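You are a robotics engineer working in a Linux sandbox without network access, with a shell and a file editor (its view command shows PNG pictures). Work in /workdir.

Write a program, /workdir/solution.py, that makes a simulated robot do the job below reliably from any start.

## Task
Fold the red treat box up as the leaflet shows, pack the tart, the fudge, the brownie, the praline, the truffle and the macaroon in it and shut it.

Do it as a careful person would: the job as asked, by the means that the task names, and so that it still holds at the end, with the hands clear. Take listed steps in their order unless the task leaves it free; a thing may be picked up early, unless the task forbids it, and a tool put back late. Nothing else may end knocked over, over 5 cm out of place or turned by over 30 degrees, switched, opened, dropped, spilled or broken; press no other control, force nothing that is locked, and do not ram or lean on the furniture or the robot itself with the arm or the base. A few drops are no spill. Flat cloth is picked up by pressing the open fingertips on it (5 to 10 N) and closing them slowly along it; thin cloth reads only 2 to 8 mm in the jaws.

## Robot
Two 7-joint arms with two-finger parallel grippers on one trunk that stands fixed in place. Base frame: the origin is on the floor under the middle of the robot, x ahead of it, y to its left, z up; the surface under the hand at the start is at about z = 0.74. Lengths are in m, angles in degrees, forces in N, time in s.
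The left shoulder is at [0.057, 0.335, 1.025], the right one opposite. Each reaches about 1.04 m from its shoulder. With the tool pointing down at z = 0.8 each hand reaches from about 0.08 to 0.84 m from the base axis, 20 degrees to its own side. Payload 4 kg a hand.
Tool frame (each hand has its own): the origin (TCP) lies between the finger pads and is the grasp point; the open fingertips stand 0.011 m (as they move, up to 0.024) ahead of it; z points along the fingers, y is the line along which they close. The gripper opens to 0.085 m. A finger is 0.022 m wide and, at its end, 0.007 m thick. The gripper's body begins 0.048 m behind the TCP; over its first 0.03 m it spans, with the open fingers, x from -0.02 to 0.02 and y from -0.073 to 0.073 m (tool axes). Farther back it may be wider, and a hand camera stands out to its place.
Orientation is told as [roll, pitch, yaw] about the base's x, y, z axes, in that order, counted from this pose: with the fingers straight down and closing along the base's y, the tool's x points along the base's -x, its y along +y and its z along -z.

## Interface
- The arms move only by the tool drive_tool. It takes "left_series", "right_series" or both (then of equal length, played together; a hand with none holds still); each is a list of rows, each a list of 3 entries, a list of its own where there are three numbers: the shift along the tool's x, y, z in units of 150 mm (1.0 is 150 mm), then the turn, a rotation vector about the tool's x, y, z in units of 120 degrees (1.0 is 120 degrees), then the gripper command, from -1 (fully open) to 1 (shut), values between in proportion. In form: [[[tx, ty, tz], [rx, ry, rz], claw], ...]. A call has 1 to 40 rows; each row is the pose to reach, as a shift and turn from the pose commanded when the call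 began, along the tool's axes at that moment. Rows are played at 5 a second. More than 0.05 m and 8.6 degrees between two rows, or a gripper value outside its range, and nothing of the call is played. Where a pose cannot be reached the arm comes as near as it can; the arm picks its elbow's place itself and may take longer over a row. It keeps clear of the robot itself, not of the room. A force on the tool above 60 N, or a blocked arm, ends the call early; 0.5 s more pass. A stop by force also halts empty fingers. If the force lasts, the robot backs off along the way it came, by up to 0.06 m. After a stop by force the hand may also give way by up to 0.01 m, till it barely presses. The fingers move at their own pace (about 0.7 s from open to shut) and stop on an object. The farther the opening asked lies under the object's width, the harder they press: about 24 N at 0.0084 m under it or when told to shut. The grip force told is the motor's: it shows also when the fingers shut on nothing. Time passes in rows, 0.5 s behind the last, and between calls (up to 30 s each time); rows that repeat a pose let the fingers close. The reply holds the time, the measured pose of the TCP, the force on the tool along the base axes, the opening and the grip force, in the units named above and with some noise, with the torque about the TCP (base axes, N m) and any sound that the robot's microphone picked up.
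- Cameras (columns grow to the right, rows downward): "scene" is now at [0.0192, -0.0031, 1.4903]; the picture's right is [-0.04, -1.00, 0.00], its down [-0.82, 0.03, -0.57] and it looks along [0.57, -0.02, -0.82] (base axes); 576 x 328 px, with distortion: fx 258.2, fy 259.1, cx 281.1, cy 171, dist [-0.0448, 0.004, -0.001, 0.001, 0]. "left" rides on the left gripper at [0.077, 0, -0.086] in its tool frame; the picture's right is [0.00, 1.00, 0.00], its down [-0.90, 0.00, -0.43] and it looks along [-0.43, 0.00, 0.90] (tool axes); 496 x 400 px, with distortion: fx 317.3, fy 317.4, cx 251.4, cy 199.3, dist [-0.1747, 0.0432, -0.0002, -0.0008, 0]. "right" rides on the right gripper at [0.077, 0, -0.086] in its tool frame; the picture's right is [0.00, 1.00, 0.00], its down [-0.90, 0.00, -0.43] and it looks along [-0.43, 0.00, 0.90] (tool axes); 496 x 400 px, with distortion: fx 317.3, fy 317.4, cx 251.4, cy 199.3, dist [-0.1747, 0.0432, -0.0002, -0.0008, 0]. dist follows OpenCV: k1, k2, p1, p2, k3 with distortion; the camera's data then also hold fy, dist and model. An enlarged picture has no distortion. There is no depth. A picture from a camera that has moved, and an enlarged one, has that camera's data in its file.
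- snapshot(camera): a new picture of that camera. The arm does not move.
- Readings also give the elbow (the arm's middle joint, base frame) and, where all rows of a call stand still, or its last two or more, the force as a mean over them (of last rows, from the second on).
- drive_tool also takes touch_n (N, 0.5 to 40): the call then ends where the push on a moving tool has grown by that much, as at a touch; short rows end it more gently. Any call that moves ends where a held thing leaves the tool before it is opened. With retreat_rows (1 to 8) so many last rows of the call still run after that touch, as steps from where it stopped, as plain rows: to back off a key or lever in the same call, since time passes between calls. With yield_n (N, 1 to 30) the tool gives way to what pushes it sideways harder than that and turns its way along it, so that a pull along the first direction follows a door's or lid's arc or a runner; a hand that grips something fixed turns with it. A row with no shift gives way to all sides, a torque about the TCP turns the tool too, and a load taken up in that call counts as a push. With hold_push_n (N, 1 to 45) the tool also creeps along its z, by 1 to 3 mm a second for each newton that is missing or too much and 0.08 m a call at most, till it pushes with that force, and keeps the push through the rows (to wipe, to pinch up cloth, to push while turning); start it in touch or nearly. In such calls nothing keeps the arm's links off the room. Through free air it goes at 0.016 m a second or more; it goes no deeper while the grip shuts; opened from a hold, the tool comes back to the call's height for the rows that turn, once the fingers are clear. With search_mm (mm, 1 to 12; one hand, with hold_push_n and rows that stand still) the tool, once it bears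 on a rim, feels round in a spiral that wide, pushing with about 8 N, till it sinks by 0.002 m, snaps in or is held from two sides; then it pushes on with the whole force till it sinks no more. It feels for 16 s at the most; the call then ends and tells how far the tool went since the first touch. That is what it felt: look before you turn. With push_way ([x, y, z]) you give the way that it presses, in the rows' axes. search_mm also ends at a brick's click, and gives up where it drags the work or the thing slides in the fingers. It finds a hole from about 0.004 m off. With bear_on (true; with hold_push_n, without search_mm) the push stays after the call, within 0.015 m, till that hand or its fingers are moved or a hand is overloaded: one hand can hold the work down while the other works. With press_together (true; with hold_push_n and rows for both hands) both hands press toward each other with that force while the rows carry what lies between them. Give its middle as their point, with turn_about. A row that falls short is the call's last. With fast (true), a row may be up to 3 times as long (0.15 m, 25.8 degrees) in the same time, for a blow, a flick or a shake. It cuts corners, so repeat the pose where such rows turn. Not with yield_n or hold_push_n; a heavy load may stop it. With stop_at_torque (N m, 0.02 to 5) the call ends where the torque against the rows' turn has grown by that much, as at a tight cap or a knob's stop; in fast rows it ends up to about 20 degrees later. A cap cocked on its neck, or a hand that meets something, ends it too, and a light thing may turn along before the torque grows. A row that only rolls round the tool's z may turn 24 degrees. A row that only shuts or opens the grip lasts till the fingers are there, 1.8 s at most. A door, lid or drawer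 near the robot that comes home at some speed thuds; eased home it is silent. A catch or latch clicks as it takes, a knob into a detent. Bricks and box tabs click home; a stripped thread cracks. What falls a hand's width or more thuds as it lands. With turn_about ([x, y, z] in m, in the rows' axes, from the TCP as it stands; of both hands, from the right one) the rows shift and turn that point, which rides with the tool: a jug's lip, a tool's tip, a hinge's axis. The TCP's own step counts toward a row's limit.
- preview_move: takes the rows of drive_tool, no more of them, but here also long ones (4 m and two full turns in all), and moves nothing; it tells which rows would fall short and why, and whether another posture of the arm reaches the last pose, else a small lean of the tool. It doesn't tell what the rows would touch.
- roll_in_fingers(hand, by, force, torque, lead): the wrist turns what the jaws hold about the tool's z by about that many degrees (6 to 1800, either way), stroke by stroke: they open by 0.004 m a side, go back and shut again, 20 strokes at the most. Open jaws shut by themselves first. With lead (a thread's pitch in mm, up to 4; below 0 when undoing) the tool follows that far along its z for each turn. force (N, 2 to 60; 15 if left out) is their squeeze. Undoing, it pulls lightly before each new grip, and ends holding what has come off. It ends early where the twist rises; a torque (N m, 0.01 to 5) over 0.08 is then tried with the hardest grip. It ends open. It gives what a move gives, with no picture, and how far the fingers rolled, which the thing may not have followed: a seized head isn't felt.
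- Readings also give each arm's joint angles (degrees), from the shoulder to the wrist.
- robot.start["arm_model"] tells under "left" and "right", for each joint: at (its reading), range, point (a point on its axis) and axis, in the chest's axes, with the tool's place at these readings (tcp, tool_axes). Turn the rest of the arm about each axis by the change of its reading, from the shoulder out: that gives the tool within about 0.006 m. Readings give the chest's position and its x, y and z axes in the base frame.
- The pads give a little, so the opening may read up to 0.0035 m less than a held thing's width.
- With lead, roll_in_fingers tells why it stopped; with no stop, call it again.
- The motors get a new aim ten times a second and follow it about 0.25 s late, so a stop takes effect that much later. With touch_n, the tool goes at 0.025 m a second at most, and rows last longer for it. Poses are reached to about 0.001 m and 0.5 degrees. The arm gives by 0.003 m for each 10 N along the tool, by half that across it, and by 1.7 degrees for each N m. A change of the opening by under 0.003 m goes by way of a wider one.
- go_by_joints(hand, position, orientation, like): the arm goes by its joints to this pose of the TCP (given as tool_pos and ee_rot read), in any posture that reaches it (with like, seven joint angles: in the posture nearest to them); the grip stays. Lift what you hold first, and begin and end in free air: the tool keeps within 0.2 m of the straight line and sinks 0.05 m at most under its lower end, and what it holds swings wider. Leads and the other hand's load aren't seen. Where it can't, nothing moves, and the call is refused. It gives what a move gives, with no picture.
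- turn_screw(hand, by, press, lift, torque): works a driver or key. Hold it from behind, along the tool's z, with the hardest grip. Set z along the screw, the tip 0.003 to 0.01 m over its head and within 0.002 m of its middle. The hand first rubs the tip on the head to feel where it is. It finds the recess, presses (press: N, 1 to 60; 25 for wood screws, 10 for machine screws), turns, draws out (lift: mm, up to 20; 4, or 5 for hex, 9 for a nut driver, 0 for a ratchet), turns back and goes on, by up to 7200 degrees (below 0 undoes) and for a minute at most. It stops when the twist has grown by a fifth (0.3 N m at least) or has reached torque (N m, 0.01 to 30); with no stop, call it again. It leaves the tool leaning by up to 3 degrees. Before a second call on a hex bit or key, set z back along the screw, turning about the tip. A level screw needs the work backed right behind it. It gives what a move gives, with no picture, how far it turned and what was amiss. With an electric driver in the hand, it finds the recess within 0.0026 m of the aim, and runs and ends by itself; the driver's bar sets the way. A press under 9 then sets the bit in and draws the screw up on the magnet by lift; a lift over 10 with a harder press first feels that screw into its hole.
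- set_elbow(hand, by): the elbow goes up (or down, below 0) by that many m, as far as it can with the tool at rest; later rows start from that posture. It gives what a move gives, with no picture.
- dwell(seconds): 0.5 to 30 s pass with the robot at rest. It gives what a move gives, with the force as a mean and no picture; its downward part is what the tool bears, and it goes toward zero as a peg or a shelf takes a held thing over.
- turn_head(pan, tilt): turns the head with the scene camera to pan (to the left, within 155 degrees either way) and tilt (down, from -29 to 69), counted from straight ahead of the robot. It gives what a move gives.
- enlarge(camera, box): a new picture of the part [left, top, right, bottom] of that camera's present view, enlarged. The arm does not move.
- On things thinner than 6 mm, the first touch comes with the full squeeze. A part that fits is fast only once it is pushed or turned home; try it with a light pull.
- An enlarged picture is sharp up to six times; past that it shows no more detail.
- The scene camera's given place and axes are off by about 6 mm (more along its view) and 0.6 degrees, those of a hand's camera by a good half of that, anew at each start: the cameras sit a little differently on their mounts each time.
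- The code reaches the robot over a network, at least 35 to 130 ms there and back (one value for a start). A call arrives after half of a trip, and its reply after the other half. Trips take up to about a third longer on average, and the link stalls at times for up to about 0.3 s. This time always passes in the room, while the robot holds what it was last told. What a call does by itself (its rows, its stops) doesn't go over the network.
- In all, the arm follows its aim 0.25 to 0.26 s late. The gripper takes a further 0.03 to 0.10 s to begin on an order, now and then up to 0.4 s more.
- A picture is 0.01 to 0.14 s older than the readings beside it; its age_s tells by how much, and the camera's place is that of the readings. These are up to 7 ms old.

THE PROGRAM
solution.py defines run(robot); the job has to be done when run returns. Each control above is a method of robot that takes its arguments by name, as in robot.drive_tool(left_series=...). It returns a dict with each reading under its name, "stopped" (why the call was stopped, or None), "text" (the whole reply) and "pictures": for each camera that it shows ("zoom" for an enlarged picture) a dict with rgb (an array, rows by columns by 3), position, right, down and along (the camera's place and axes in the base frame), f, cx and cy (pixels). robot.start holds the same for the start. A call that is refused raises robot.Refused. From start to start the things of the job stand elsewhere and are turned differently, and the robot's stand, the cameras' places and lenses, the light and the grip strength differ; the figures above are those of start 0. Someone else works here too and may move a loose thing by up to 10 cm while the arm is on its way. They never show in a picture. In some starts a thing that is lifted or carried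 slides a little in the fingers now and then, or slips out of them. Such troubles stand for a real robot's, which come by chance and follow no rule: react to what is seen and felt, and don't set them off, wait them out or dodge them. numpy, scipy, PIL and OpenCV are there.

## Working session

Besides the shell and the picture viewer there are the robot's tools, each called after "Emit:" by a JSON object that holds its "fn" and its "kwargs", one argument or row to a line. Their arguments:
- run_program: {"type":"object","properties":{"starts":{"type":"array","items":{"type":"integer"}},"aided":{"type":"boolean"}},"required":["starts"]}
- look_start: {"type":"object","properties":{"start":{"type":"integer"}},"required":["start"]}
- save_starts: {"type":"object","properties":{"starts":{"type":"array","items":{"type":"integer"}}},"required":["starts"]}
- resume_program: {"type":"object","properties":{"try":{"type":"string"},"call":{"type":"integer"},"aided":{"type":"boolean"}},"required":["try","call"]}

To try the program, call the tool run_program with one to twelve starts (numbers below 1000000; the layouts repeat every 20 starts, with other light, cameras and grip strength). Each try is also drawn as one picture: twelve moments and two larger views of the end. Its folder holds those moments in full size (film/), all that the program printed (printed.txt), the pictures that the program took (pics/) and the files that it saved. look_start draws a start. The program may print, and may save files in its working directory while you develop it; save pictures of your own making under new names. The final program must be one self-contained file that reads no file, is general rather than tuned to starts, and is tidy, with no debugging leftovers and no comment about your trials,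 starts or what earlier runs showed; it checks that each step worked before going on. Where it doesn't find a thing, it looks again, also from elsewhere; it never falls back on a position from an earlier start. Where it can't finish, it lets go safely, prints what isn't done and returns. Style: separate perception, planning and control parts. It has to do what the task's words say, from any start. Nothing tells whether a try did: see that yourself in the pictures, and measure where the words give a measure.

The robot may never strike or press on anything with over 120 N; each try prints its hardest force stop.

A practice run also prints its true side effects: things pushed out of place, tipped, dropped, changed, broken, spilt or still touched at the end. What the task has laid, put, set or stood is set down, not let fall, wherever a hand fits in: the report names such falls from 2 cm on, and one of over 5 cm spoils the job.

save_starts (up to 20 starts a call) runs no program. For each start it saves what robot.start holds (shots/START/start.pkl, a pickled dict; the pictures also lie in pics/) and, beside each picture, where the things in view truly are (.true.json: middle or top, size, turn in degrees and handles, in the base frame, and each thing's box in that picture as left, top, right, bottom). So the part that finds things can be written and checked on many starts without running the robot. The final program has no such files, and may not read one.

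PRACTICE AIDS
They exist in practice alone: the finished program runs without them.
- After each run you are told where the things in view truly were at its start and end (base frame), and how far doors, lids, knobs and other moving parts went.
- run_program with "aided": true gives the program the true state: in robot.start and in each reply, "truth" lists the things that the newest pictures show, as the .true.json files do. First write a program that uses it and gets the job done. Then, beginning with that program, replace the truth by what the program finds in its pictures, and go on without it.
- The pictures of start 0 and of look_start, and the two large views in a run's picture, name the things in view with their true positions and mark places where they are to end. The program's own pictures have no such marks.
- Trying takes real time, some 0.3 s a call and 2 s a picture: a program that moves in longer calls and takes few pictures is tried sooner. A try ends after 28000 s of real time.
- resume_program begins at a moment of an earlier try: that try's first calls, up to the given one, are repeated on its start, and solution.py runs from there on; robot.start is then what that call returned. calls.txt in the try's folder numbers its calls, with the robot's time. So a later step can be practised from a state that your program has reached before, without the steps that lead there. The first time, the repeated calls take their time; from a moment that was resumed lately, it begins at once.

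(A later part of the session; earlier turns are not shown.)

```bash
cd /workdir && cat src/c_perception.py
```

```text
# ======================================================================================
# Perception
# ======================================================================================

CAMERA_SPREAD = {"scene": (0.007, 0.7), "left": (0.004, 0.4), "right": (0.004, 0.4)}  # m, degrees
PROBE = 1.6  # pixels to either side of an edge at which its two colours are read


def sample(image, pixels, outside=0.0):
    flat = np.asarray(pixels, np.float32).reshape(-1, pixels.shape[-2], 2)
    values = cv2.remap(image, flat[..., 0], flat[..., 1], cv2.INTER_LINEAR, borderValue=outside)
    return values.reshape(pixels.shape[:-1] + image.shape[2:])


class View:
    """A picture, its camera, and the balls that stand for the arms in it."""

    def __init__(self, camera, picture, arms, error):
        self.camera, self.picture, self.arms = camera, picture, arms
        self.rgb = cv2.GaussianBlur(picture["rgb"].astype(np.float32), (0, 0), 0.6)
        red, green = self.rgb[..., 0], self.rgb[..., 1]
        self.redness, self.red_light = (red - green) / (red + green + 12), red - 1.1 * green
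        self.size = vec(*self.rgb.shape[1::-1])
        self.focal = vec(picture["f"], picture.get("fy", picture["f"]))
        self.centre = vec(picture["cx"], picture["cy"])
        self.distortion = np.asarray(picture.get("dist", np.zeros(5)), float)
        self.mount(error)

    def mount(self, error):
        """Correct the camera's told place by a shift and a turn in its own axes."""
        told = np.array([self.picture[key] for key in ("right", "down", "along")]).T
        self.eye = np.array(self.picture["position"]) + told @ error[:3]
        self.axes = told @ cv2.Rodrigues(np.radians(error[3:]))[0]

    def project(self, points):
        local = (points - self.eye) @ self.axes
        plane = np.clip(local[..., :2] / np.maximum(local[..., 2:], 1e-3), -1.5, 1.5)
        (k1, k2, p1, p2, k3), x, y = self.distortion, plane[..., 0], plane[..., 1]
        r2 = x * x + y * y
        skew = np.stack([2 * p1 * x * y + p2 * (r2 + 2 * x * x), p1 * (r2 + 2 * y * y) + 2 * p2 * x * y], axis=-1)
        return (plane * (1 + r2 * (k1 + r2 * (k2 + r2 * k3)))[..., None] + skew) * self.focal + self.centre

    def shows(self, points, margin=4):
        """Which points lie in the picture and are not hidden by an arm."""
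        pixels = self.project(points)
        shown = np.all((pixels > margin) & (pixels < self.size - 1 - margin), axis=-1)
        rays = points - self.eye
        depth = np.linalg.norm(rays, axis=-1)
        for *middle, radius in self.arms:
            to_ball = np.array(middle) - self.eye
            if norm(to_ball) > radius * 1.1:
                along = rays @ to_ball / depth
                shown &= (to_ball @ to_ball - along ** 2 > radius ** 2) | (along < 0) | (along > depth + radius)
        return shown


class Edges:
    """The points on the rims of some panels at which a view should show red beside another colour."""

    def __init__(self, view, box, names):
        self.view = view
        owner = np.concatenate([[name] * len(PANELS[name].rim) for name in names])
        flat = np.vstack([PANELS[name].rim for name in names])
        points = np.vstack([box.point(name, PANELS[name].rim) for name in names])
        ways = np.vstack([PANELS[name].rim_way @ box.places[name][0].T for name in names])
        rays = points - view.eye
        across = np.cross(rays, ways)
        slant = np.linalg.norm(across, axis=1) / np.linalg.norm(rays, axis=1)
        across *= (PROBE / view.focal[0] / np.maximum(slant, 1e-6))[:, None]
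        (met_a, red_a), (met_b, red_b) = (box.cast(view.eye, rays + side * across) for side in (-0.05, 0.05))
        across *= np.where(red_a, 1, -1)[:, None]
        keep = (red_a != red_b) & ((met_a == owner) | (met_b == owner)) & (slant > 0.3) & view.shows(points)
        keep[keep] = box.cast(view.eye, (rays - 2.2 * across)[keep])[1] & ~box.cast(view.eye, (rays + 1.3 * across)[keep])[1]
        self.owner, self.flat, self.pixels = owner[keep], flat[keep], view.project(points[keep])
        run = view.project(points[keep] + ways[keep] * 0.001) - self.pixels
        normal = run[:, ::-1] * vec(1, -1) / np.linalg.norm(run, axis=1)[:, None]
        outward = view.project(points[keep] + across[keep]) - self.pixels
        self.normal = normal * np.sign(np.sum(normal * outward, axis=1))[:, None]
        self.pixel_size = np.linalg.norm(rays[keep], axis=1) / view.focal[0]

    def __len__(self):
        return len(self.pixels)

    def _profile(self, image, offsets):
        return sample(image, self.pixels[:, None] + self.normal[:, None] * offsets[:, None])

    def _contrast(self, offsets):
        inside, outside = (self._profile(self.view.redness, offsets + side) for side in (-PROBE, PROBE))
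        return np.clip((inside - 0.22) / 0.1, 0, 1) * np.clip((inside - outside - 0.04) / 0.14, 0, 1)

    def agreement(self):
        """For each point, from 0 to 1, how well the picture shows such an edge just there."""
        return self._contrast(np.zeros(1))[:, 0] if len(self) else np.zeros(0)

    def find(self, reach):
        """Keep the points that have an edge within reach (m), and note how far off it lies."""
        if not len(self):
            return self
        span = np.maximum(reach / self.pixel_size, 2.0)
        offsets = np.arange(-np.ceil(span.max()) - 1, np.ceil(span.max()) + 1.1, 0.5)
        drop = self._profile(self.view.red_light, offsets - 0.75) - self._profile(self.view.red_light, offsets + 0.75)
        before, here, after = drop[:, :-2], drop[:, 1:-1], drop[:, 2:]
        offsets = offsets[1:-1]
        peak = (here >= before) & (here > after) & (here > 6) & (self._contrast(offsets) > 0.5)
        places = offsets + 0.25 * (after - before) / np.maximum(2 * here - before - after, 1e-6)
        places = np.where(peak & (np.abs(offsets) <= span[:, None]), places, np.inf)
        nearest = places[np.arange(len(self)), np.abs(places).argmin(axis=1)]
        keep = np.isfinite(nearest)
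        self.pixels = self.pixels[keep] + self.normal[keep] * nearest[keep, None]
        self.owner, self.flat, self.normal = self.owner[keep], self.flat[keep], self.normal[keep]
        self.pixel_size = self.pixel_size[keep]
        self.groups = {name: self.owner == name for name in np.unique(self.owner)}
        return self

    def misses(self, box):
        """How many pixels each found edge lies off the model."""
        points = np.zeros((len(self), 3))
        for name, chosen in self.groups.items():
            points[chosen] = box.point(name, self.flat[chosen])
        return np.sum((self.pixels - self.view.project(points)) * self.normal, axis=1)


def fit_box(views, box, names, folds=(), errors=None, reaches=(0.008, 0.004, 0.002)):
    """Move the model until the rims of the named panels lie on the edges in the pictures.

    The given folds may turn. With errors (by camera) the cameras' mounts are corrected in it as well.
    """
    cameras = sorted({view.camera for view in views}) if errors is not None else []
    start, values = box, np.zeros(3 + len(folds) + 6 * len(cameras))
    spread = np.concatenate([[0.01, 0.01, 4.0], [4.0] * len(folds)] + [np.repeat(CAMERA_SPREAD[c], 3) for c in cameras])

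    def model(v):
        v = v * spread
        for camera, error in zip(cameras, v[3 + len(folds):].reshape(-1, 6)):
            errors[camera] = error
        for view in views if cameras else []:
            view.mount(errors[view.camera])
        frame = Frame(start.frame.origin + vec(v[0], v[1], 0), start.frame.yaw + v[2])
        return Box(frame, {**start.angles, **{name: start.angles[name] + d for name, d in zip(folds, v[3:])}})

    def residuals(v):
        trial = model(v)
        misses = np.concatenate([edges.misses(trial) for edges in found]) / softness
        return np.append(np.sign(misses) * np.sqrt(np.log1p(misses ** 2)) * softness * 0.6, v)

    for reach in reaches:
        box, softness = model(values), reach / 0.002
        found = [edges for edges in (Edges(view, box, names).find(reach) for view in views) if len(edges)]
        if found:
            values = least_squares(residuals, values, method="lm", diff_step=None, max_nfev=12 * len(values)).x
    return model(values)


def agreement(views, box, names):
    return np.concatenate([Edges(view, box, names).agreement() for view in views])


def search_fold(views, box, name, low, high):
    """The box with one panel at the angle for which the pictures best show its rim."""
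    trials = [box.folded({name: angle}) for angle in np.arange(low, high + 0.1, 1.5)]
    return max(trials, key=lambda trial: np.sum(agreement(views, trial, [name]) - 0.35))


class Plan:
    """A view redrawn as seen from straight above, true for what lies at one height."""

    def __init__(self, view, low, high, height, pixel):
        self.low, self.pixel, self.height = vec(*low), pixel, height
        x, y = np.meshgrid(*(np.arange(a, b, pixel) for a, b in zip(low, high)), indexing="ij")
        self.points = points = np.stack([x, y, np.full_like(x, height)], axis=-1)
        pixels = view.project(points)
        self.rgb, self.redness = sample(view.rgb, pixels), sample(view.redness, pixels)
        self.shown = view.shows(points, margin=1)
        self.eye = view.eye

    def cells(self, points):
        """Columns and rows of points given in the base frame."""
        return ((np.asarray(points)[..., :2] - self.low) / self.pixel)[..., ::-1]

    def place(self, cell):
        return np.append(self.low + np.asarray(cell)[::-1] * self.pixel, self.height)

    def at_height(self, points, height):
        """Where the lines of sight through these points pass a height."""
        rays = points - self.eye
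        return self.eye + rays * ((height - self.eye[2]) / np.minimum(rays[..., 2:], -0.02))

    def covered(self, *solids):
        """What convex solids, each told by its corners, cover."""
        mask = np.zeros(self.shown.shape, np.uint8)
        for corners in solids:
            cells = np.round(self.cells(self.at_height(corners, self.height)) * 16).astype(np.int32)
            cv2.fillConvexPoly(mask, cv2.convexHull(cells), 1, shift=4)
        return mask

    def silhouette(self, box):
        return self.covered(*(box.point(name, panel.corners) for name, panel in PANELS.items()))


def grown(mask, cells):
    return cv2.dilate(mask.astype(np.uint8), cv2.getStructuringElement(cv2.MORPH_ELLIPSE, (2 * cells + 1,) * 2)) > 0


def find_box(view, box, reach):
    """Look for the box's red shape at any heading, within reach (m) of where it was."""
    origin, size = box.frame.origin, 0.45
    plan = Plan(view, origin[:2] - reach - size, origin[:2] + reach + size, origin[2], 0.005)
    picture = (np.clip((plan.redness - 0.26) / 0.08, -1, 1) * plan.shown).astype(np.float32)
    rim, best = int(reach / plan.pixel), (-np.inf, box)
    for yaw in np.arange(-180, 180, 3.0):
        shape = plan.silhouette(Box(Frame(origin, yaw), box.angles))[rim:-rim, rim:-rim]
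        template = (2.0 * shape - grown(shape, 5)).astype(np.float32)
        _, score, _, cell = cv2.minMaxLoc(cv2.matchTemplate(picture, template, cv2.TM_CCORR))
        if score > best[0]:
            shift = (vec(*cell[::-1]) - rim) * plan.pixel
            best = (score, Box(Frame(origin + vec(*shift, 0), yaw), box.angles))
    return best[1]


class Table:
    """The table top as the scene camera shows it: where it ends, and what stands on it."""

    def __init__(self, view, box):
        self.plan = plan = Plan(view, (0.1, -0.95), (1.05, 0.65), box.frame.origin[2], 0.005)
        card = plan.silhouette(box)
        beside = -plan.redness[grown(card, 8) & ~grown(card, 2) & plan.shown]
        green = plan.shown & (-plan.redness > np.percentile(beside, 60) - 0.05)
        broad = cv2.morphologyEx((green | grown(card, 2)).astype(np.uint8), cv2.MORPH_OPEN, np.ones((9, 9)))
        labels = cv2.connectedComponents(broad)[1]
        whole = green & (labels == np.bincount(labels[card > 0]).argmax())
        self.top = cv2.fillConvexPoly(np.zeros_like(card), cv2.convexHull(cv2.findNonZero(whole.astype(np.uint8))), 1) > 0
        self.free = self.top & (green | grown(card, 2))

    def _depth(self, mask, points):
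        inside, outside = (cv2.distanceTransform(m.astype(np.uint8), cv2.DIST_L2, 5) for m in (mask, ~mask))
        depth = (inside - outside - np.where(mask, 0.5, -0.5)).astype(np.float32) * self.plan.pixel
        return sample(depth, self.plan.cells(points), outside=-0.2)

    def room(self, points):
        """How far points are from anything but the box, or from the table's edge; below 0 where they are not clear."""
        return self._depth(self.free, points)

    def support(self, points):
        """How far points lie inside the table's edge."""
        return self._depth(self.top, points)


def tint(rgb):
    """Lightness, red over green and green over blue, all as logarithms."""
    red, green, blue = np.moveaxis(np.log(rgb + 6.0), -1, 0)
    return np.stack([(red + green + blue) / 3, red - green, green - blue], axis=-1)


class Blob:
    """A patch in a plan that is neither table nor card."""

    def __init__(self, plan, mask, colour):
        self.plan, self.mask, self.tint = plan, mask, colour
        self.middle, self.area = plan.points[mask].mean(axis=0), mask.sum() * plan.pixel ** 2

    def as_treat(self, treat, box):
        """Where the treat would stand if the patch is one, and how badly it fits."""
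        inside = np.abs(box.frame.local(self.middle)[:2]).max() < HALF_WIDTH
        ground = box.frame.origin[2] + CARD * inside
        foot = self.plan.at_height(self.middle, ground + treat.height / 2) - UP * treat.height / 2
        best = (-1, None)
        for yaw in [0] if treat.is_round else np.arange(0, 180, 4):
            ring = Frame(foot, yaw).point(treat.outline)
            shape = self.plan.covered(np.vstack([ring, ring + UP * treat.height])) > 0
            best = max(best, (np.sum(shape & self.mask) / np.sum(shape | self.mask), yaw))
        return Frame(foot, best[1]), norm((self.tint - treat.tint) / (0.25, 0.08, 0.12)) + 6 * (1 - best[0])


def find_blobs(view, box, table, middle, reach):
    """Patches of a treat's size on the table or in the box, within reach (m) of a point."""
    plan = Plan(view, middle[:2] - reach, middle[:2] + reach, box.frame.origin[2] + 0.011, 0.0015)
    tints, card = tint(plan.rgb), plan.silhouette(box) > 0
    seen = plan.shown & (table.support(plan.points) > -0.006)
    bare = seen & ~grown(card, 6) & (plan.redness < 0.02)
    if bare.sum() < 200:
        return []
    ground = np.median(tints[bare], axis=0)
    mask = seen & (tints[..., 1] > ground[1] + 0.14)
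    if np.sum(seen & card) > 200:
        red = np.median(tints[seen & card], axis=0)
        mask &= ~(grown(card, 4) & (tints[..., 1] > red[1] - 0.3) & (tints[..., 2] < red[2] + 0.22))
    disc = cv2.getStructuringElement(cv2.MORPH_ELLIPSE, (9, 9))
    mask = cv2.morphologyEx(cv2.morphologyEx(mask.astype(np.uint8), cv2.MORPH_CLOSE, np.ones((3, 3))), cv2.MORPH_OPEN, disc)
    count, labels = cv2.connectedComponents(mask)
    blobs = []
    for label in range(1, count):
        patch = labels == label
        if 0.0003 < patch.sum() * plan.pixel ** 2 < 0.004 and plan.shown[grown(patch, 2)].all():
            core = ~grown(~patch, 2)
            blobs.append(Blob(plan, patch, tint(plan.rgb[core].mean(axis=0)) - ground))
    return blobs


def name_blobs(blobs, names, box):
    """Where each of the named treats stands, as far as a patch can be it."""
    fits = [[blob.as_treat(TREATS[name], box) for name in names] for blob in blobs]
    misfit = np.array([[min(fit[1], 9.0) for fit in row] for row in fits]).reshape(len(blobs), len(names))
    return {names[j]: fits[i][j][0] for i, j in zip(*linear_sum_assignment(misfit)) if misfit[i, j] < 9.0}


class Eyes:
    """Takes pictures and keeps track of the box in them."""

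    def __init__(self, robot, hands):
        self.robot, self.hands = robot, hands
        self.errors = {camera: np.zeros(6) for camera in CAMERA_SPREAD}
        self.wide = None

    def snap(self, camera):
        picture = self.robot.snapshot(camera=camera)["pictures"][camera]
        view = View(camera, picture, self.hands.balls(), self.errors[camera])
        self.wide = view if camera == "scene" else self.wide
        return view

    def zoom(self, points, margin=9):
        pixels = self.wide.project(points)
        low = np.clip(pixels.min(axis=0) - margin, 0, self.wide.size - 40)
        high = np.clip(pixels.max(axis=0) + margin, low + 40, self.wide.size)
        picture = self.robot.enlarge(camera="scene", box=[int(v) for v in (*low, *high)])["pictures"]["zoom"]
        return View("scene", picture, self.hands.balls(), self.errors["scene"])

    def zoom_on(self, box):
        return self.zoom(np.vstack([box.point(name, panel.corners) for name, panel in PANELS.items()]))

    @staticmethod
    def _steady(views, box, names, reaches):
        """The box fitted by the named panels, and whether the pictures bear it out."""
        box = fit_box(views, box, names, [name for name in names if box.angles[name]], reaches=reaches)
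        marks = agreement(views, box, names)
        return box, marks.sum() > 25 and marks.mean() > 0.6

    def locate(self, box, names, reach):
        """Search the table for the box."""
        box = find_box(self.snap("scene"), box, reach)
        box, sure = self._steady([self.zoom_on(box)], box, names, (0.016, 0.008, 0.004, 0.002))
        if not sure:
            raise Failure("the box is not to be seen")
        return box

    def calibrate(self, views, box):
        """Find the cameras' true mounts from several views of the flat blank."""
        errors = dict(self.errors)
        box = fit_box(views, box, list(PANELS), errors=errors, reaches=(0.02, 0.012, 0.008, 0.004, 0.002, 0.002))
        if min(np.mean(np.append(agreement([view], box, list(PANELS)), 0)) for view in views) < 0.6:
            raise Failure("the cameras do not agree on where the blank is")
        self.errors = errors
        self.wide.mount(errors["scene"])
        return box

    def survey(self, box, search, hands=()):
        """The box as it is now; search gives the range of angles of each panel that may have moved."""
        steady = [name for name in PANELS if name not in with_offspring(search)]
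        views = [self.zoom_on(box)] + [self.snap(hand) for hand in hands]
        fitted, sure = self._steady(views, box, steady, (0.008, 0.004, 0.002))
        if not sure:
            fitted = self.locate(box, steady, 0.2)
            views[0] = self.zoom_on(fitted)
        for name, (low, high) in search.items():
            fitted = search_fold(views, fitted, name, low, high)
        folds = [name for name in PANELS if fitted.angles[name] or name in search]
        return fit_box(views, fitted, list(PANELS), folds, reaches=(0.003, 0.002))
```

```bash
cd /workdir && cat src/d_planning.py src/e_control.py src/dev.py
```

```text
# ======================================================================================
# Planning (box axes, unless a Frame or Pose is returned)
# ======================================================================================

LID = LID_FOLD - FLAP_FOLD
BEST_PLACE = vec(0.47, -0.17)
WRISTS_APART = 0.2


def lean_in_reach(hand, frame, points, lean=(0, 0), ease=(1.0, 1.0), others=()):
    """The lean nearest to the wished one at which a hand reaches these points and keeps off the other hand's poses.

    ease weighs a change along x and y.
    """
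    extra = np.stack(np.meshgrid(*[np.arange(-30.0, 31.0)] * 2), axis=-1).reshape(-1, 2)
    tilts = np.radians(extra + lean)
    size = np.linalg.norm(tilts, axis=1, keepdims=True)
    ups = frame.way(np.hstack([tilts * np.sinc(size / np.pi), np.cos(size)]))
    wrists = frame.point(np.atleast_2d(points))[:, None] + ups * (WRIST_TO_TCP + tip_reach(0))
    spans = np.linalg.norm(wrists - SHOULDER[hand], axis=-1)
    misses = np.abs(spans - np.clip(spans, *WRIST_RANGE)).max(axis=0)
    for other in others:
        misses += np.maximum(WRISTS_APART - np.linalg.norm(wrists - other.wrist, axis=-1), 0).max(axis=0) / 5
    return extra[np.argmin(misses * 5000 + np.linalg.norm(extra / ease, axis=1))] + lean


def tip_droop(lean):
    """How much lower than its middle a leaning fingertip's corner is."""
    return HALF_FINGER * sind(abs(lean[0])) + 0.0075 * sind(abs(lean[1]))


def choose_work_place(table, frame):
    """Where the blank lies on the table, in reach of both hands and with room for them; None if it lies well."""
    needs = [(*point[:2], 0.012) for panel in PANELS.values() for point in panel.rim[::12]]
    needs += [(-0.163, 0.03, 0.010), (0.0, 0.232, 0.024), (0.18, 0.15, 0.005)]
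    needs = np.array(needs + [(0.215, y, 0.008) for y in np.linspace(-0.28, 0.06, 6)])

    def costs(places, yaw):
        spots = places[:, None] + needs[:, :2] @ turn(UP, yaw)[:2, :2].T
        crowding = np.maximum(needs[:, 2] - table.room(spots), 0).max(axis=1)
        return (crowding / 0.003) ** 2 + np.sum(((places - BEST_PLACE) / 0.05) ** 2, axis=1) + (wrap(yaw) / 3) ** 2

    places = np.stack(np.meshgrid(np.arange(0.36, 0.63, 0.005), np.arange(-0.42, -0.04, 0.01)), axis=-1).reshape(-1, 2)
    options = {yaw: costs(places, yaw) for yaw in (-6, -3, 0, 3, 6)}
    yaw = min(options, key=lambda yaw: options[yaw].min())
    if costs(frame.origin[None, :2], frame.yaw)[0] < options[yaw].min() + 2.0:
        return None
    return Frame([*places[options[yaw].argmin()], frame.origin[2]], yaw)


def drag_path(frame, goal):
    """Places that take the blank back from the treats and to the goal, and a little past it for the fingers' slip."""
    drawn_back = Frame(frame.point([0, min(0.0, frame.local(goal.origin)[1]) / 2, 0]), frame.yaw)
    past = Frame(goal.origin, frame.yaw + 1.2 * wrap(goal.yaw - frame.yaw))
    return [frame, drawn_back] + [drawn_back.towards(past, share) for share in np.linspace(0, 1, 7)[1:]]


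def slide_forward(frame):
    """The shift that brings the lid within the left hand's reach; it stays on the strip that the front flaps covered."""
    wished = np.interp(frame.origin[0], [0.39, 0.50], [-0.20, -0.06])
    return frame.way([0, np.clip(wished - frame.origin[1], 0, 0.11), 0])


class Flap:
    """A panel whose parent lies flat, and the fingertip's places when folding it up."""

    def __init__(self, name, along):
        panel = PANELS[name]
        self.out, self.length = panel.out, panel.length
        self.fold = self.out * (panel.corners[0] @ self.out) + np.abs(np.cross(self.out, UP)) * along
        self.yaw = 180 if abs(self.out[0]) > 0.5 else 90

    def beside(self, gap, height):
        return self.fold + self.out * (self.length + HALF_FINGER + gap) + UP * height

    def behind(self, angle):
        """Against the panel's outer face, near its free edge, when it stands at that angle."""
        if angle < 90:
            out, up = self.length * cosd(angle), max(0.001, self.length * sind(angle) - 0.013)
        else:
            out, up = (self.length - 0.013) * vec(cosd(angle), sind(angle))
        return (self.fold + self.out * (out + HALF_FINGER + CARD / 2 * sind(angle))
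                + UP * (up + CARD / 2 * (1 - min(0, cosd(angle)))))

    def lean(self, frame, points, wish=(0, 0)):
        return lean_in_reach("right", frame, points, wish, ease=1 - 0.8 * np.abs(self.out[:2]))

    def creasing(self, frame, angle):
        """The right hand's way under the raised panel and over with it."""
        points = [self.beside(0.008, 0.014), self.beside(0.004, 0.003)] + [self.behind(a) for a in np.linspace(15, angle, 10)]
        way, lean = [], vec(0, 0)
        for point in points:
            lean = self.lean(frame, [point], 0.7 * lean) if way[1:] else self.lean(frame, points[:2])
            way.append(frame.pose(point + UP * tip_droop(lean) / 2, self.yaw, lean))
        return way


def behind_ear(frame, hand, sx, sy, angle, lean):
    """The fingertip low on the outer face of an ear that is turned in by that angle."""
    normal = vec(sx * cosd(angle), sy * sind(angle), 0)
    spot = vec(sx * (HALF_WIDTH + 0.001 - 0.042 * sind(angle)), sy * (EAR_FOLD + 0.042 * cosd(angle)),
               0.008 + 0.006 * sind(max(angle, 0)))
    spot += normal * (CARD / 2 + HALF_FINGER * abs(cosd(angle)) + 0.0075 * abs(sind(angle)))
    return frame.pose(spot, lean=lean_in_reach(hand, frame, spot, lean + 10 * normal[:2], 1 - 0.7 * np.abs(normal[:2])))


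def astride_front(frame, inner, outer, height, lean):
    """The jaws astride the front wall, their tips at these distances from the box's middle."""
    opening = max(0.0, outer - inner) / cosd(lean[1])
    height += HALF_FINGER * sind(abs(lean[0])) / 2 - opening / 2 * sind(lean[1])
    return frame.pose([0, (inner + outer) / 2, height], lean=lean, opening=opening)


def holding_flap(frame, rise, opening, depth=0.025):
    """The jaws astride the lid's flap, the back wall and the lid being raised as one by that angle."""
    end = vec(0, -HALF_DEPTH, CARD / 2) + (WALL + LID) * vec(0, -cosd(rise), sind(rise))
    spot = end + (PANELS["flap"].length - depth) * vec(0, -cosd(rise + 82), sind(rise + 82))
    return frame.pose(spot, lean=(0, rise * 0.85 - 8), opening=opening)


LID_LEAN = 35


def under_lid_end(frame, rise):
    """The leaning finger under the lid's end, the back wall and the lid being raised as one."""
    end = vec(0, -HALF_DEPTH, CARD / 2) + (WALL + LID) * vec(0, -cosd(rise), sind(rise))
    spot = end + 0.025 * vec(0, sind(LID_LEAN), -cosd(LID_LEAN)) - 0.0125 * vec(0, cosd(LID_LEAN), sind(LID_LEAN))
    return frame.pose(spot, 90, (0, -LID_LEAN))


def on_lid(frame, swing, radius):
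    """The fingertip on the lid's outer face, so far from its fold; swing is 90 upright and 180 shut."""
    rise = min(swing, 90)
    fold = vec(0, -HALF_DEPTH - WALL * cosd(rise), CARD / 2 + WALL * sind(rise))
    gap = CARD / 2 + HALF_FINGER * abs(sind(swing + LID_LEAN))
    spot = fold + radius * vec(0, -cosd(swing), sind(swing)) - gap * vec(0, sind(swing), cosd(swing))
    return frame.pose(spot, 90, (0, -LID_LEAN))



# ======================================================================================
# Control
# ======================================================================================

EASY_POSTURE = [0, 25, 0, 90, 0, 65, 0]


class Hands:
    """Drives the arms along lists of poses and keeps their latest readings."""

    def __init__(self, robot):
        self.robot, self.reply = robot, robot.start
        self.aim, self.clicks = {}, 0
        for hand in SHOULDER:
            width = self.width(hand)
            self.aim[hand] = self.measured(hand, 0.0 if width < 0.012 else min(width, MAX_OPENING))

    def width(self, hand):
        return self.reply[hand + "_gripper_width"]

    def force(self, hand):
        return np.array(self.reply[hand + "_force"])

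    def measured(self, hand, opening):
        axes = Rotation.from_euler("xyz", self.reply[hand + "_ee_rot"], degrees=True).as_matrix() @ TOOL_DOWN
        return Pose(np.array(self.reply[hand + "_tool_pos"]) + axes[:, 2] * tip_reach(opening), axes, opening)

    def balls(self):
        """Balls (middle and radius) that together cover both arms."""
        balls = []
        for hand, pose in self.aim.items():
            half, elbow = self.width(hand) / 2, np.array(self.reply[hand + "_elbow"])
            finger = [(0.008, half + 0.006, 0.015), (0.024, half + 0.007, 0.016), (0.04, half + 0.01, 0.019),
                      (0.06, half + 0.017, 0.023), (0.085, half / 2 + 0.032, 0.031)]
            balls += [(*pose.behind(up, y=side * out), radius) for up, out, radius in finger for side in (-1, 1)]
            balls.append((*pose.behind(0.128, x=0.072), 0.036))
            for a, b in ((pose.behind(0.135), pose.wrist), (pose.wrist, elbow), (elbow, SHOULDER[hand])):
                balls += [(*middle, 0.064) for middle in np.linspace(a, b, 7)]
        return balls

    def _steps(self, hand, way, step):
        a, steps = self.aim[hand], []
        for b in way:
            spin = Rotation.from_matrix(a.axes.T @ b.axes).as_rotvec()
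            length = max(norm(b.tip - a.tip), norm(b.tcp - a.tcp))
            only_rolls = length < 1e-5 and norm(spin[:2]) < 1e-5
            count = max(1, int(np.ceil(max(length / step, np.degrees(norm(spin)) / (22 if only_rolls else 8.3)))))
            for t in np.arange(1, count + 1) / count:
                steps.append(Pose(a.tip + (b.tip - a.tip) * t, a.axes @ Rotation.from_rotvec(spin * t).as_matrix(),
                                  a.opening + (b.opening - a.opening) * t))
            a = b
        return steps

    def _rows(self, hand, poses):
        a = self.aim[hand]
        return [[(a.axes.T @ (p.tcp - a.tcp) / 0.15).tolist(),
                 (np.degrees(Rotation.from_matrix(a.axes.T @ p.axes).as_rotvec()) / 120).tolist(),
                 float(np.clip(1 - 2 * p.opening / MAX_OPENING, -1, 1))] for p in poses]

    def move(self, step=0.045, push=None, slack=0.015, **options):
        """Take the hands named left= and right= through their poses; tell whether the move was cut short.

        Poses count from where a hand is measured to be, so a load that it bears is carried along.
        push is a force to keep up on the way, slack how far a hand may end from its last pose.
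        """
        ways = {hand: self._steps(hand, options.pop(hand), step) for hand in SHOULDER if hand in options}
        count = max(map(len, ways.values()))
        ways = {hand: way + way[-1:] * (count - len(way)) for hand, way in ways.items()}
        if push is not None:
            options.update(hold_push_n=norm(push), push_way=(unit(push) @ self.aim[next(iter(ways))].axes).tolist())
        for first in range(0, count, 40):
            part = {hand: way[first:first + 40] for hand, way in ways.items()}
            rows = {hand + "_series": self._rows(hand, way) for hand, way in part.items()}
            try:
                self.reply = self.robot.drive_tool(**rows, **options)
            except self.robot.Refused as refusal:
                raise Failure("a move was refused: %s" % refusal)
            stopped = self.reply["stopped"]
            self._update({hand: way[-1] for hand, way in part.items()}, stopped)
            if stopped and "touch_n" not in options and "held thing left" not in stopped:
                raise Failure(stopped)
            if stopped:
                return True
            for hand, way in part.items():
                if push is None and norm(self.aim[hand].tip - way[-1].tip) > slack:
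                    raise Failure("the %s hand did not get where it was sent" % hand)
        return False

    def _update(self, sent, stopped):
        self.clicks += sum(line.count("click") for line in self.reply["text"].splitlines() if line.startswith("heard"))
        for hand in SHOULDER:
            last = sent.get(hand, self.aim[hand])
            now = self.measured(hand, last.opening)
            astray = norm(now.axes - last.axes) > 0.04 and norm(self.force(hand)) < 2.5
            self.aim[hand] = now if astray or (stopped and hand in sent) else Pose(now.tip, last.axes, last.opening)

    def call(self, control, **arguments):
        """Use one of the robot's controls that leave the tools where they are."""
        self.reply = getattr(self.robot, control)(**arguments)
        self._update({}, None)

    def swing(self, hand, pose):
        """Go to a pose in free air, into the posture with the elbow up."""
        orientation = Rotation.from_matrix(pose.axes @ TOOL_DOWN).as_euler("xyz", degrees=True)
        try:
            self.reply = self.robot.go_by_joints(hand=hand, position=pose.tcp.tolist(),
                                                 orientation=orientation.tolist(), like=EASY_POSTURE)
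            self._update({hand: pose.opened(self.aim[hand].opening)}, self.reply["stopped"])
        except self.robot.Refused:
            halfway = turn(UP, -90 if hand == "left" else 90) @ pose.axes
            self.move(**{hand: [Pose(pose.tip, halfway), pose]})
            self.call("set_elbow", hand=hand, by=0.2)

    def settle(self, hand, pose, tolerance=0.001, tries=2, limit=25.0):
        """Bring a hand that gives way to a light load exactly to a pose."""
        for _ in range(tries):
            if norm(self.aim[hand].tip - pose.tip) > tolerance and norm(self.force(hand)) < limit:
                self.move(**{hand: [pose] * 2}, slack=0.03)

    def touch(self, hand, shift, force=2.0):
        """Move until the tool meets something; tell whether it did."""
        return self.move(**{hand: [self.aim[hand].moved(shift)]}, touch_n=force)

    def press(self, forces, tolerance=2.5, tries=4):
        """Bear on the work with these forces (by hand), making use of the arms' give."""
        for _ in range(tries):
            ways = {}
            for hand, force in forces.items():
                miss = force + self.force(hand)
                inward = unit((SHOULDER[hand] - self.aim[hand].tip) * vec(1, 1, 0))
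                if norm(miss) > tolerance:
                    shift = miss * GIVE - inward * miss[2] * GIVE * SPRAWL
                    ways[hand] = [self.aim[hand].moved(shift * share) for share in (0.35, 0.7, 1.0, 1.0)]
            if not ways:
                return
            self.move(**ways, slack=0.05)

# ---------------- dev only
import pickle, traceback, time as _time
_log = open('log.txt', 'w')
def log(*a):
    _log.write(' '.join(str(np.round(x,4).tolist() if isinstance(x,np.ndarray) else x) for x in a) + '\n'); _log.flush()
SH={'right side':'near side','left side':'far side','right front ear':'near front ear','left front ear':'far front ear','right back ear':'near back ear','left back ear':'far back ear','right lid wing':'near wing','left lid wing':'far wing','lid flap':'flap'}
def ab(n): return n if ' ' not in n else ''.join(w[0] for w in n.split()) + ('g' if 'wing' in n else '')
def T_of(r): return {SH.get(n,n):t for t in r.get('truth',[]) or [] for n in [t['name'].replace('red treat box ','').replace('red treat ','')]}
def fmt(v,k=1): return ','.join(f'{x*k:.0f}' for x in v)
class Proxy:
    def __init__(s, robot, n=0): s.r, s.n, s.start, s.Refused, s.truth = robot, n, robot.start, robot.Refused, T_of(robot.start); s.fresh = dict(s.truth)
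    def __getattr__(s, name):
        def f(**k):
            r = getattr(s.r, name)(**k); s.n += 1
            if name in ('snapshot', 'enlarge'): s.fresh.update(T_of(r))
            else: s.fresh = T_of(r)
            s.truth.update(T_of(r))
            return r
        return f
def install(J, P):
    H = J.hands; count = [0]
    def state(tag):
        f = J.frame; T = P.fresh
        hs = ' '.join(f"{h[0].upper()}({fmt(f.local(H.aim[h].tip),1000)})F({fmt(H.force(h)@f.axes)})" + (f"w{H.width(h)*1000:.0f}" if H.width(h) > .002 else '') for h in SHOULDER)
        an = ' '.join(f"{ab(k)}={t['now']:.0f}" for k, t in sorted(T.items()) if 'now' in t and abs(t['now']) > 1)
        b = f"box({fmt(f.local(T['box']['centre'])[:2],1000)},{wrap(T['box']['yaw']-180-f.yaw):.0f})" if 'box' in T else ''
        extra = [l for l in H.reply['text'].split('\n') if l and not l.startswith(('time', 'left', 'right', 'chest', 'head'))]
        log(f"  {tag} #{P.n} t{H.reply['time']:.0f} {hs} | {an} {b}", *extra)
    def wrapm(name):
        old = getattr(H, name)
        def f(*a, **k):
            import inspect
            tag = next((x.function for x in inspect.stack(0)[1:] if x.function not in ('move', 'f', 'w', '<listcomp>', '<dictcomp>')), '?')
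            try: return old(*a, **k)
            finally: state(tag)
        setattr(H, name, f)
    for n in ('move', 'call', 'swing'): wrapm(n)
    old = J.eyes.survey; snaps = []
    for n in ('snap', 'zoom'):
        def mk(o):
            def w(*a, **k):
                v = o(*a, **k); snaps.append(v); return v
            return w
        setattr(J.eyes, n, mk(getattr(J.eyes, n)))
    def survey(box, search, hands=()):
        snaps.clear(); t = _time.process_time(); new = None
        try:
            new = old(box, search, hands); return new
        finally:
            count[0] += 1; T = P.fresh
            pk = lambda b: (b.frame.origin, b.frame.yaw, b.angles)
            pickle.dump(dict(views=[(v.camera, v.picture, v.arms, J.eyes.errors[v.camera]) for v in snaps], box=pk(box), new=new and pk(new), search=search, truth=T, wide=(J.eyes.wide.picture, J.eyes.errors['scene'])), open(f'sv{count[0]:02d}.pkl', 'wb'))
            if new:
                f = new.frame
                an = ' '.join(f"{ab(k)}={a:.0f}" + (f"/{T[k]['now']:.0f}" if k in T and abs(T[k]['now'] - a) > 2 else '' if k in T else '?') for k, a in sorted(new.angles.items()) if abs(a) > 1 or k in search or abs(T.get(k, {}).get('now', 0)) > 2)
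                b = f"err({fmt(f.local(T['box']['centre'])[:2],1000)},{wrap(T['box']['yaw']-180-f.yaw):.1f})" if 'box' in T else ''
                m = agreement(snaps, new, list(PANELS))
                log(f"SV{count[0]} #{P.n} moved({fmt(box.frame.local(f.origin)[:2],1000)},{f.yaw-box.frame.yaw:.1f}) {b} {an} ag {m.mean():.2f}/{len(m)} pics {len(snaps)} cpu {_time.process_time()-t:.1f}")
    J.eyes.survey = survey
    J.state = state
def dev_run(robot, steps, resume=None):
    P = Proxy(robot, resume['n'] if resume else 0); J = Job(P); install(J, P); H = J.hands
    if resume:
        J.eyes.errors = {c: np.array(e) for c, e in resume['errors'].items()}
        J.box = Box(Frame(*resume['frame']), resume['angles']); J.eyes.snap('scene')
        for h, (ax, op) in resume.get('aim', {}).items(): H.aim[h] = Pose(H.measured(h, op).tip, np.array(ax), op)
        for k, v in resume.get('extra', {}).items(): setattr(J, k, v)
    try:
        for s in steps + ['END']:
            r = H.reply
            log('STEP', s if isinstance(s, str) else s.__name__, '#%d' % P.n, 't%.0f' % r['time'], 'at', fmt(J.frame.origin, 1000), '%.1f' % J.frame.yaw, 'J', fmt(r['left_joint angles']), fmt(r['right_joint angles']))
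            open('states.txt', 'a').write(repr(dict(step=s if isinstance(s, str) else s.__name__, n=P.n, errors={c: e.tolist() for c, e in J.eyes.errors.items()}, frame=(J.frame.origin.tolist(), J.frame.yaw), angles={k: float(a) for k, a in J.box.angles.items()}, aim={h: (H.aim[h].axes.tolist(), float(H.aim[h].opening)) for h in SHOULDER})) + '\n')
            if s != 'END': getattr(J, s)() if isinstance(s, str) else s(J)
        log('DONE t%.0f' % H.reply['time'], 'at', fmt(J.frame.origin, 1000), '%.1f' % J.frame.yaw)
    except Exception as e:
        log('FAIL', repr(e), ' <- '.join(f'{f.name}:{f.lineno}' for f in traceback.extract_tb(e.__traceback__)[::-1] if f.name not in ('f', 'move', 'w')), 'J', fmt(H.reply['left_joint angles']), fmt(H.reply['right_joint angles']))
```

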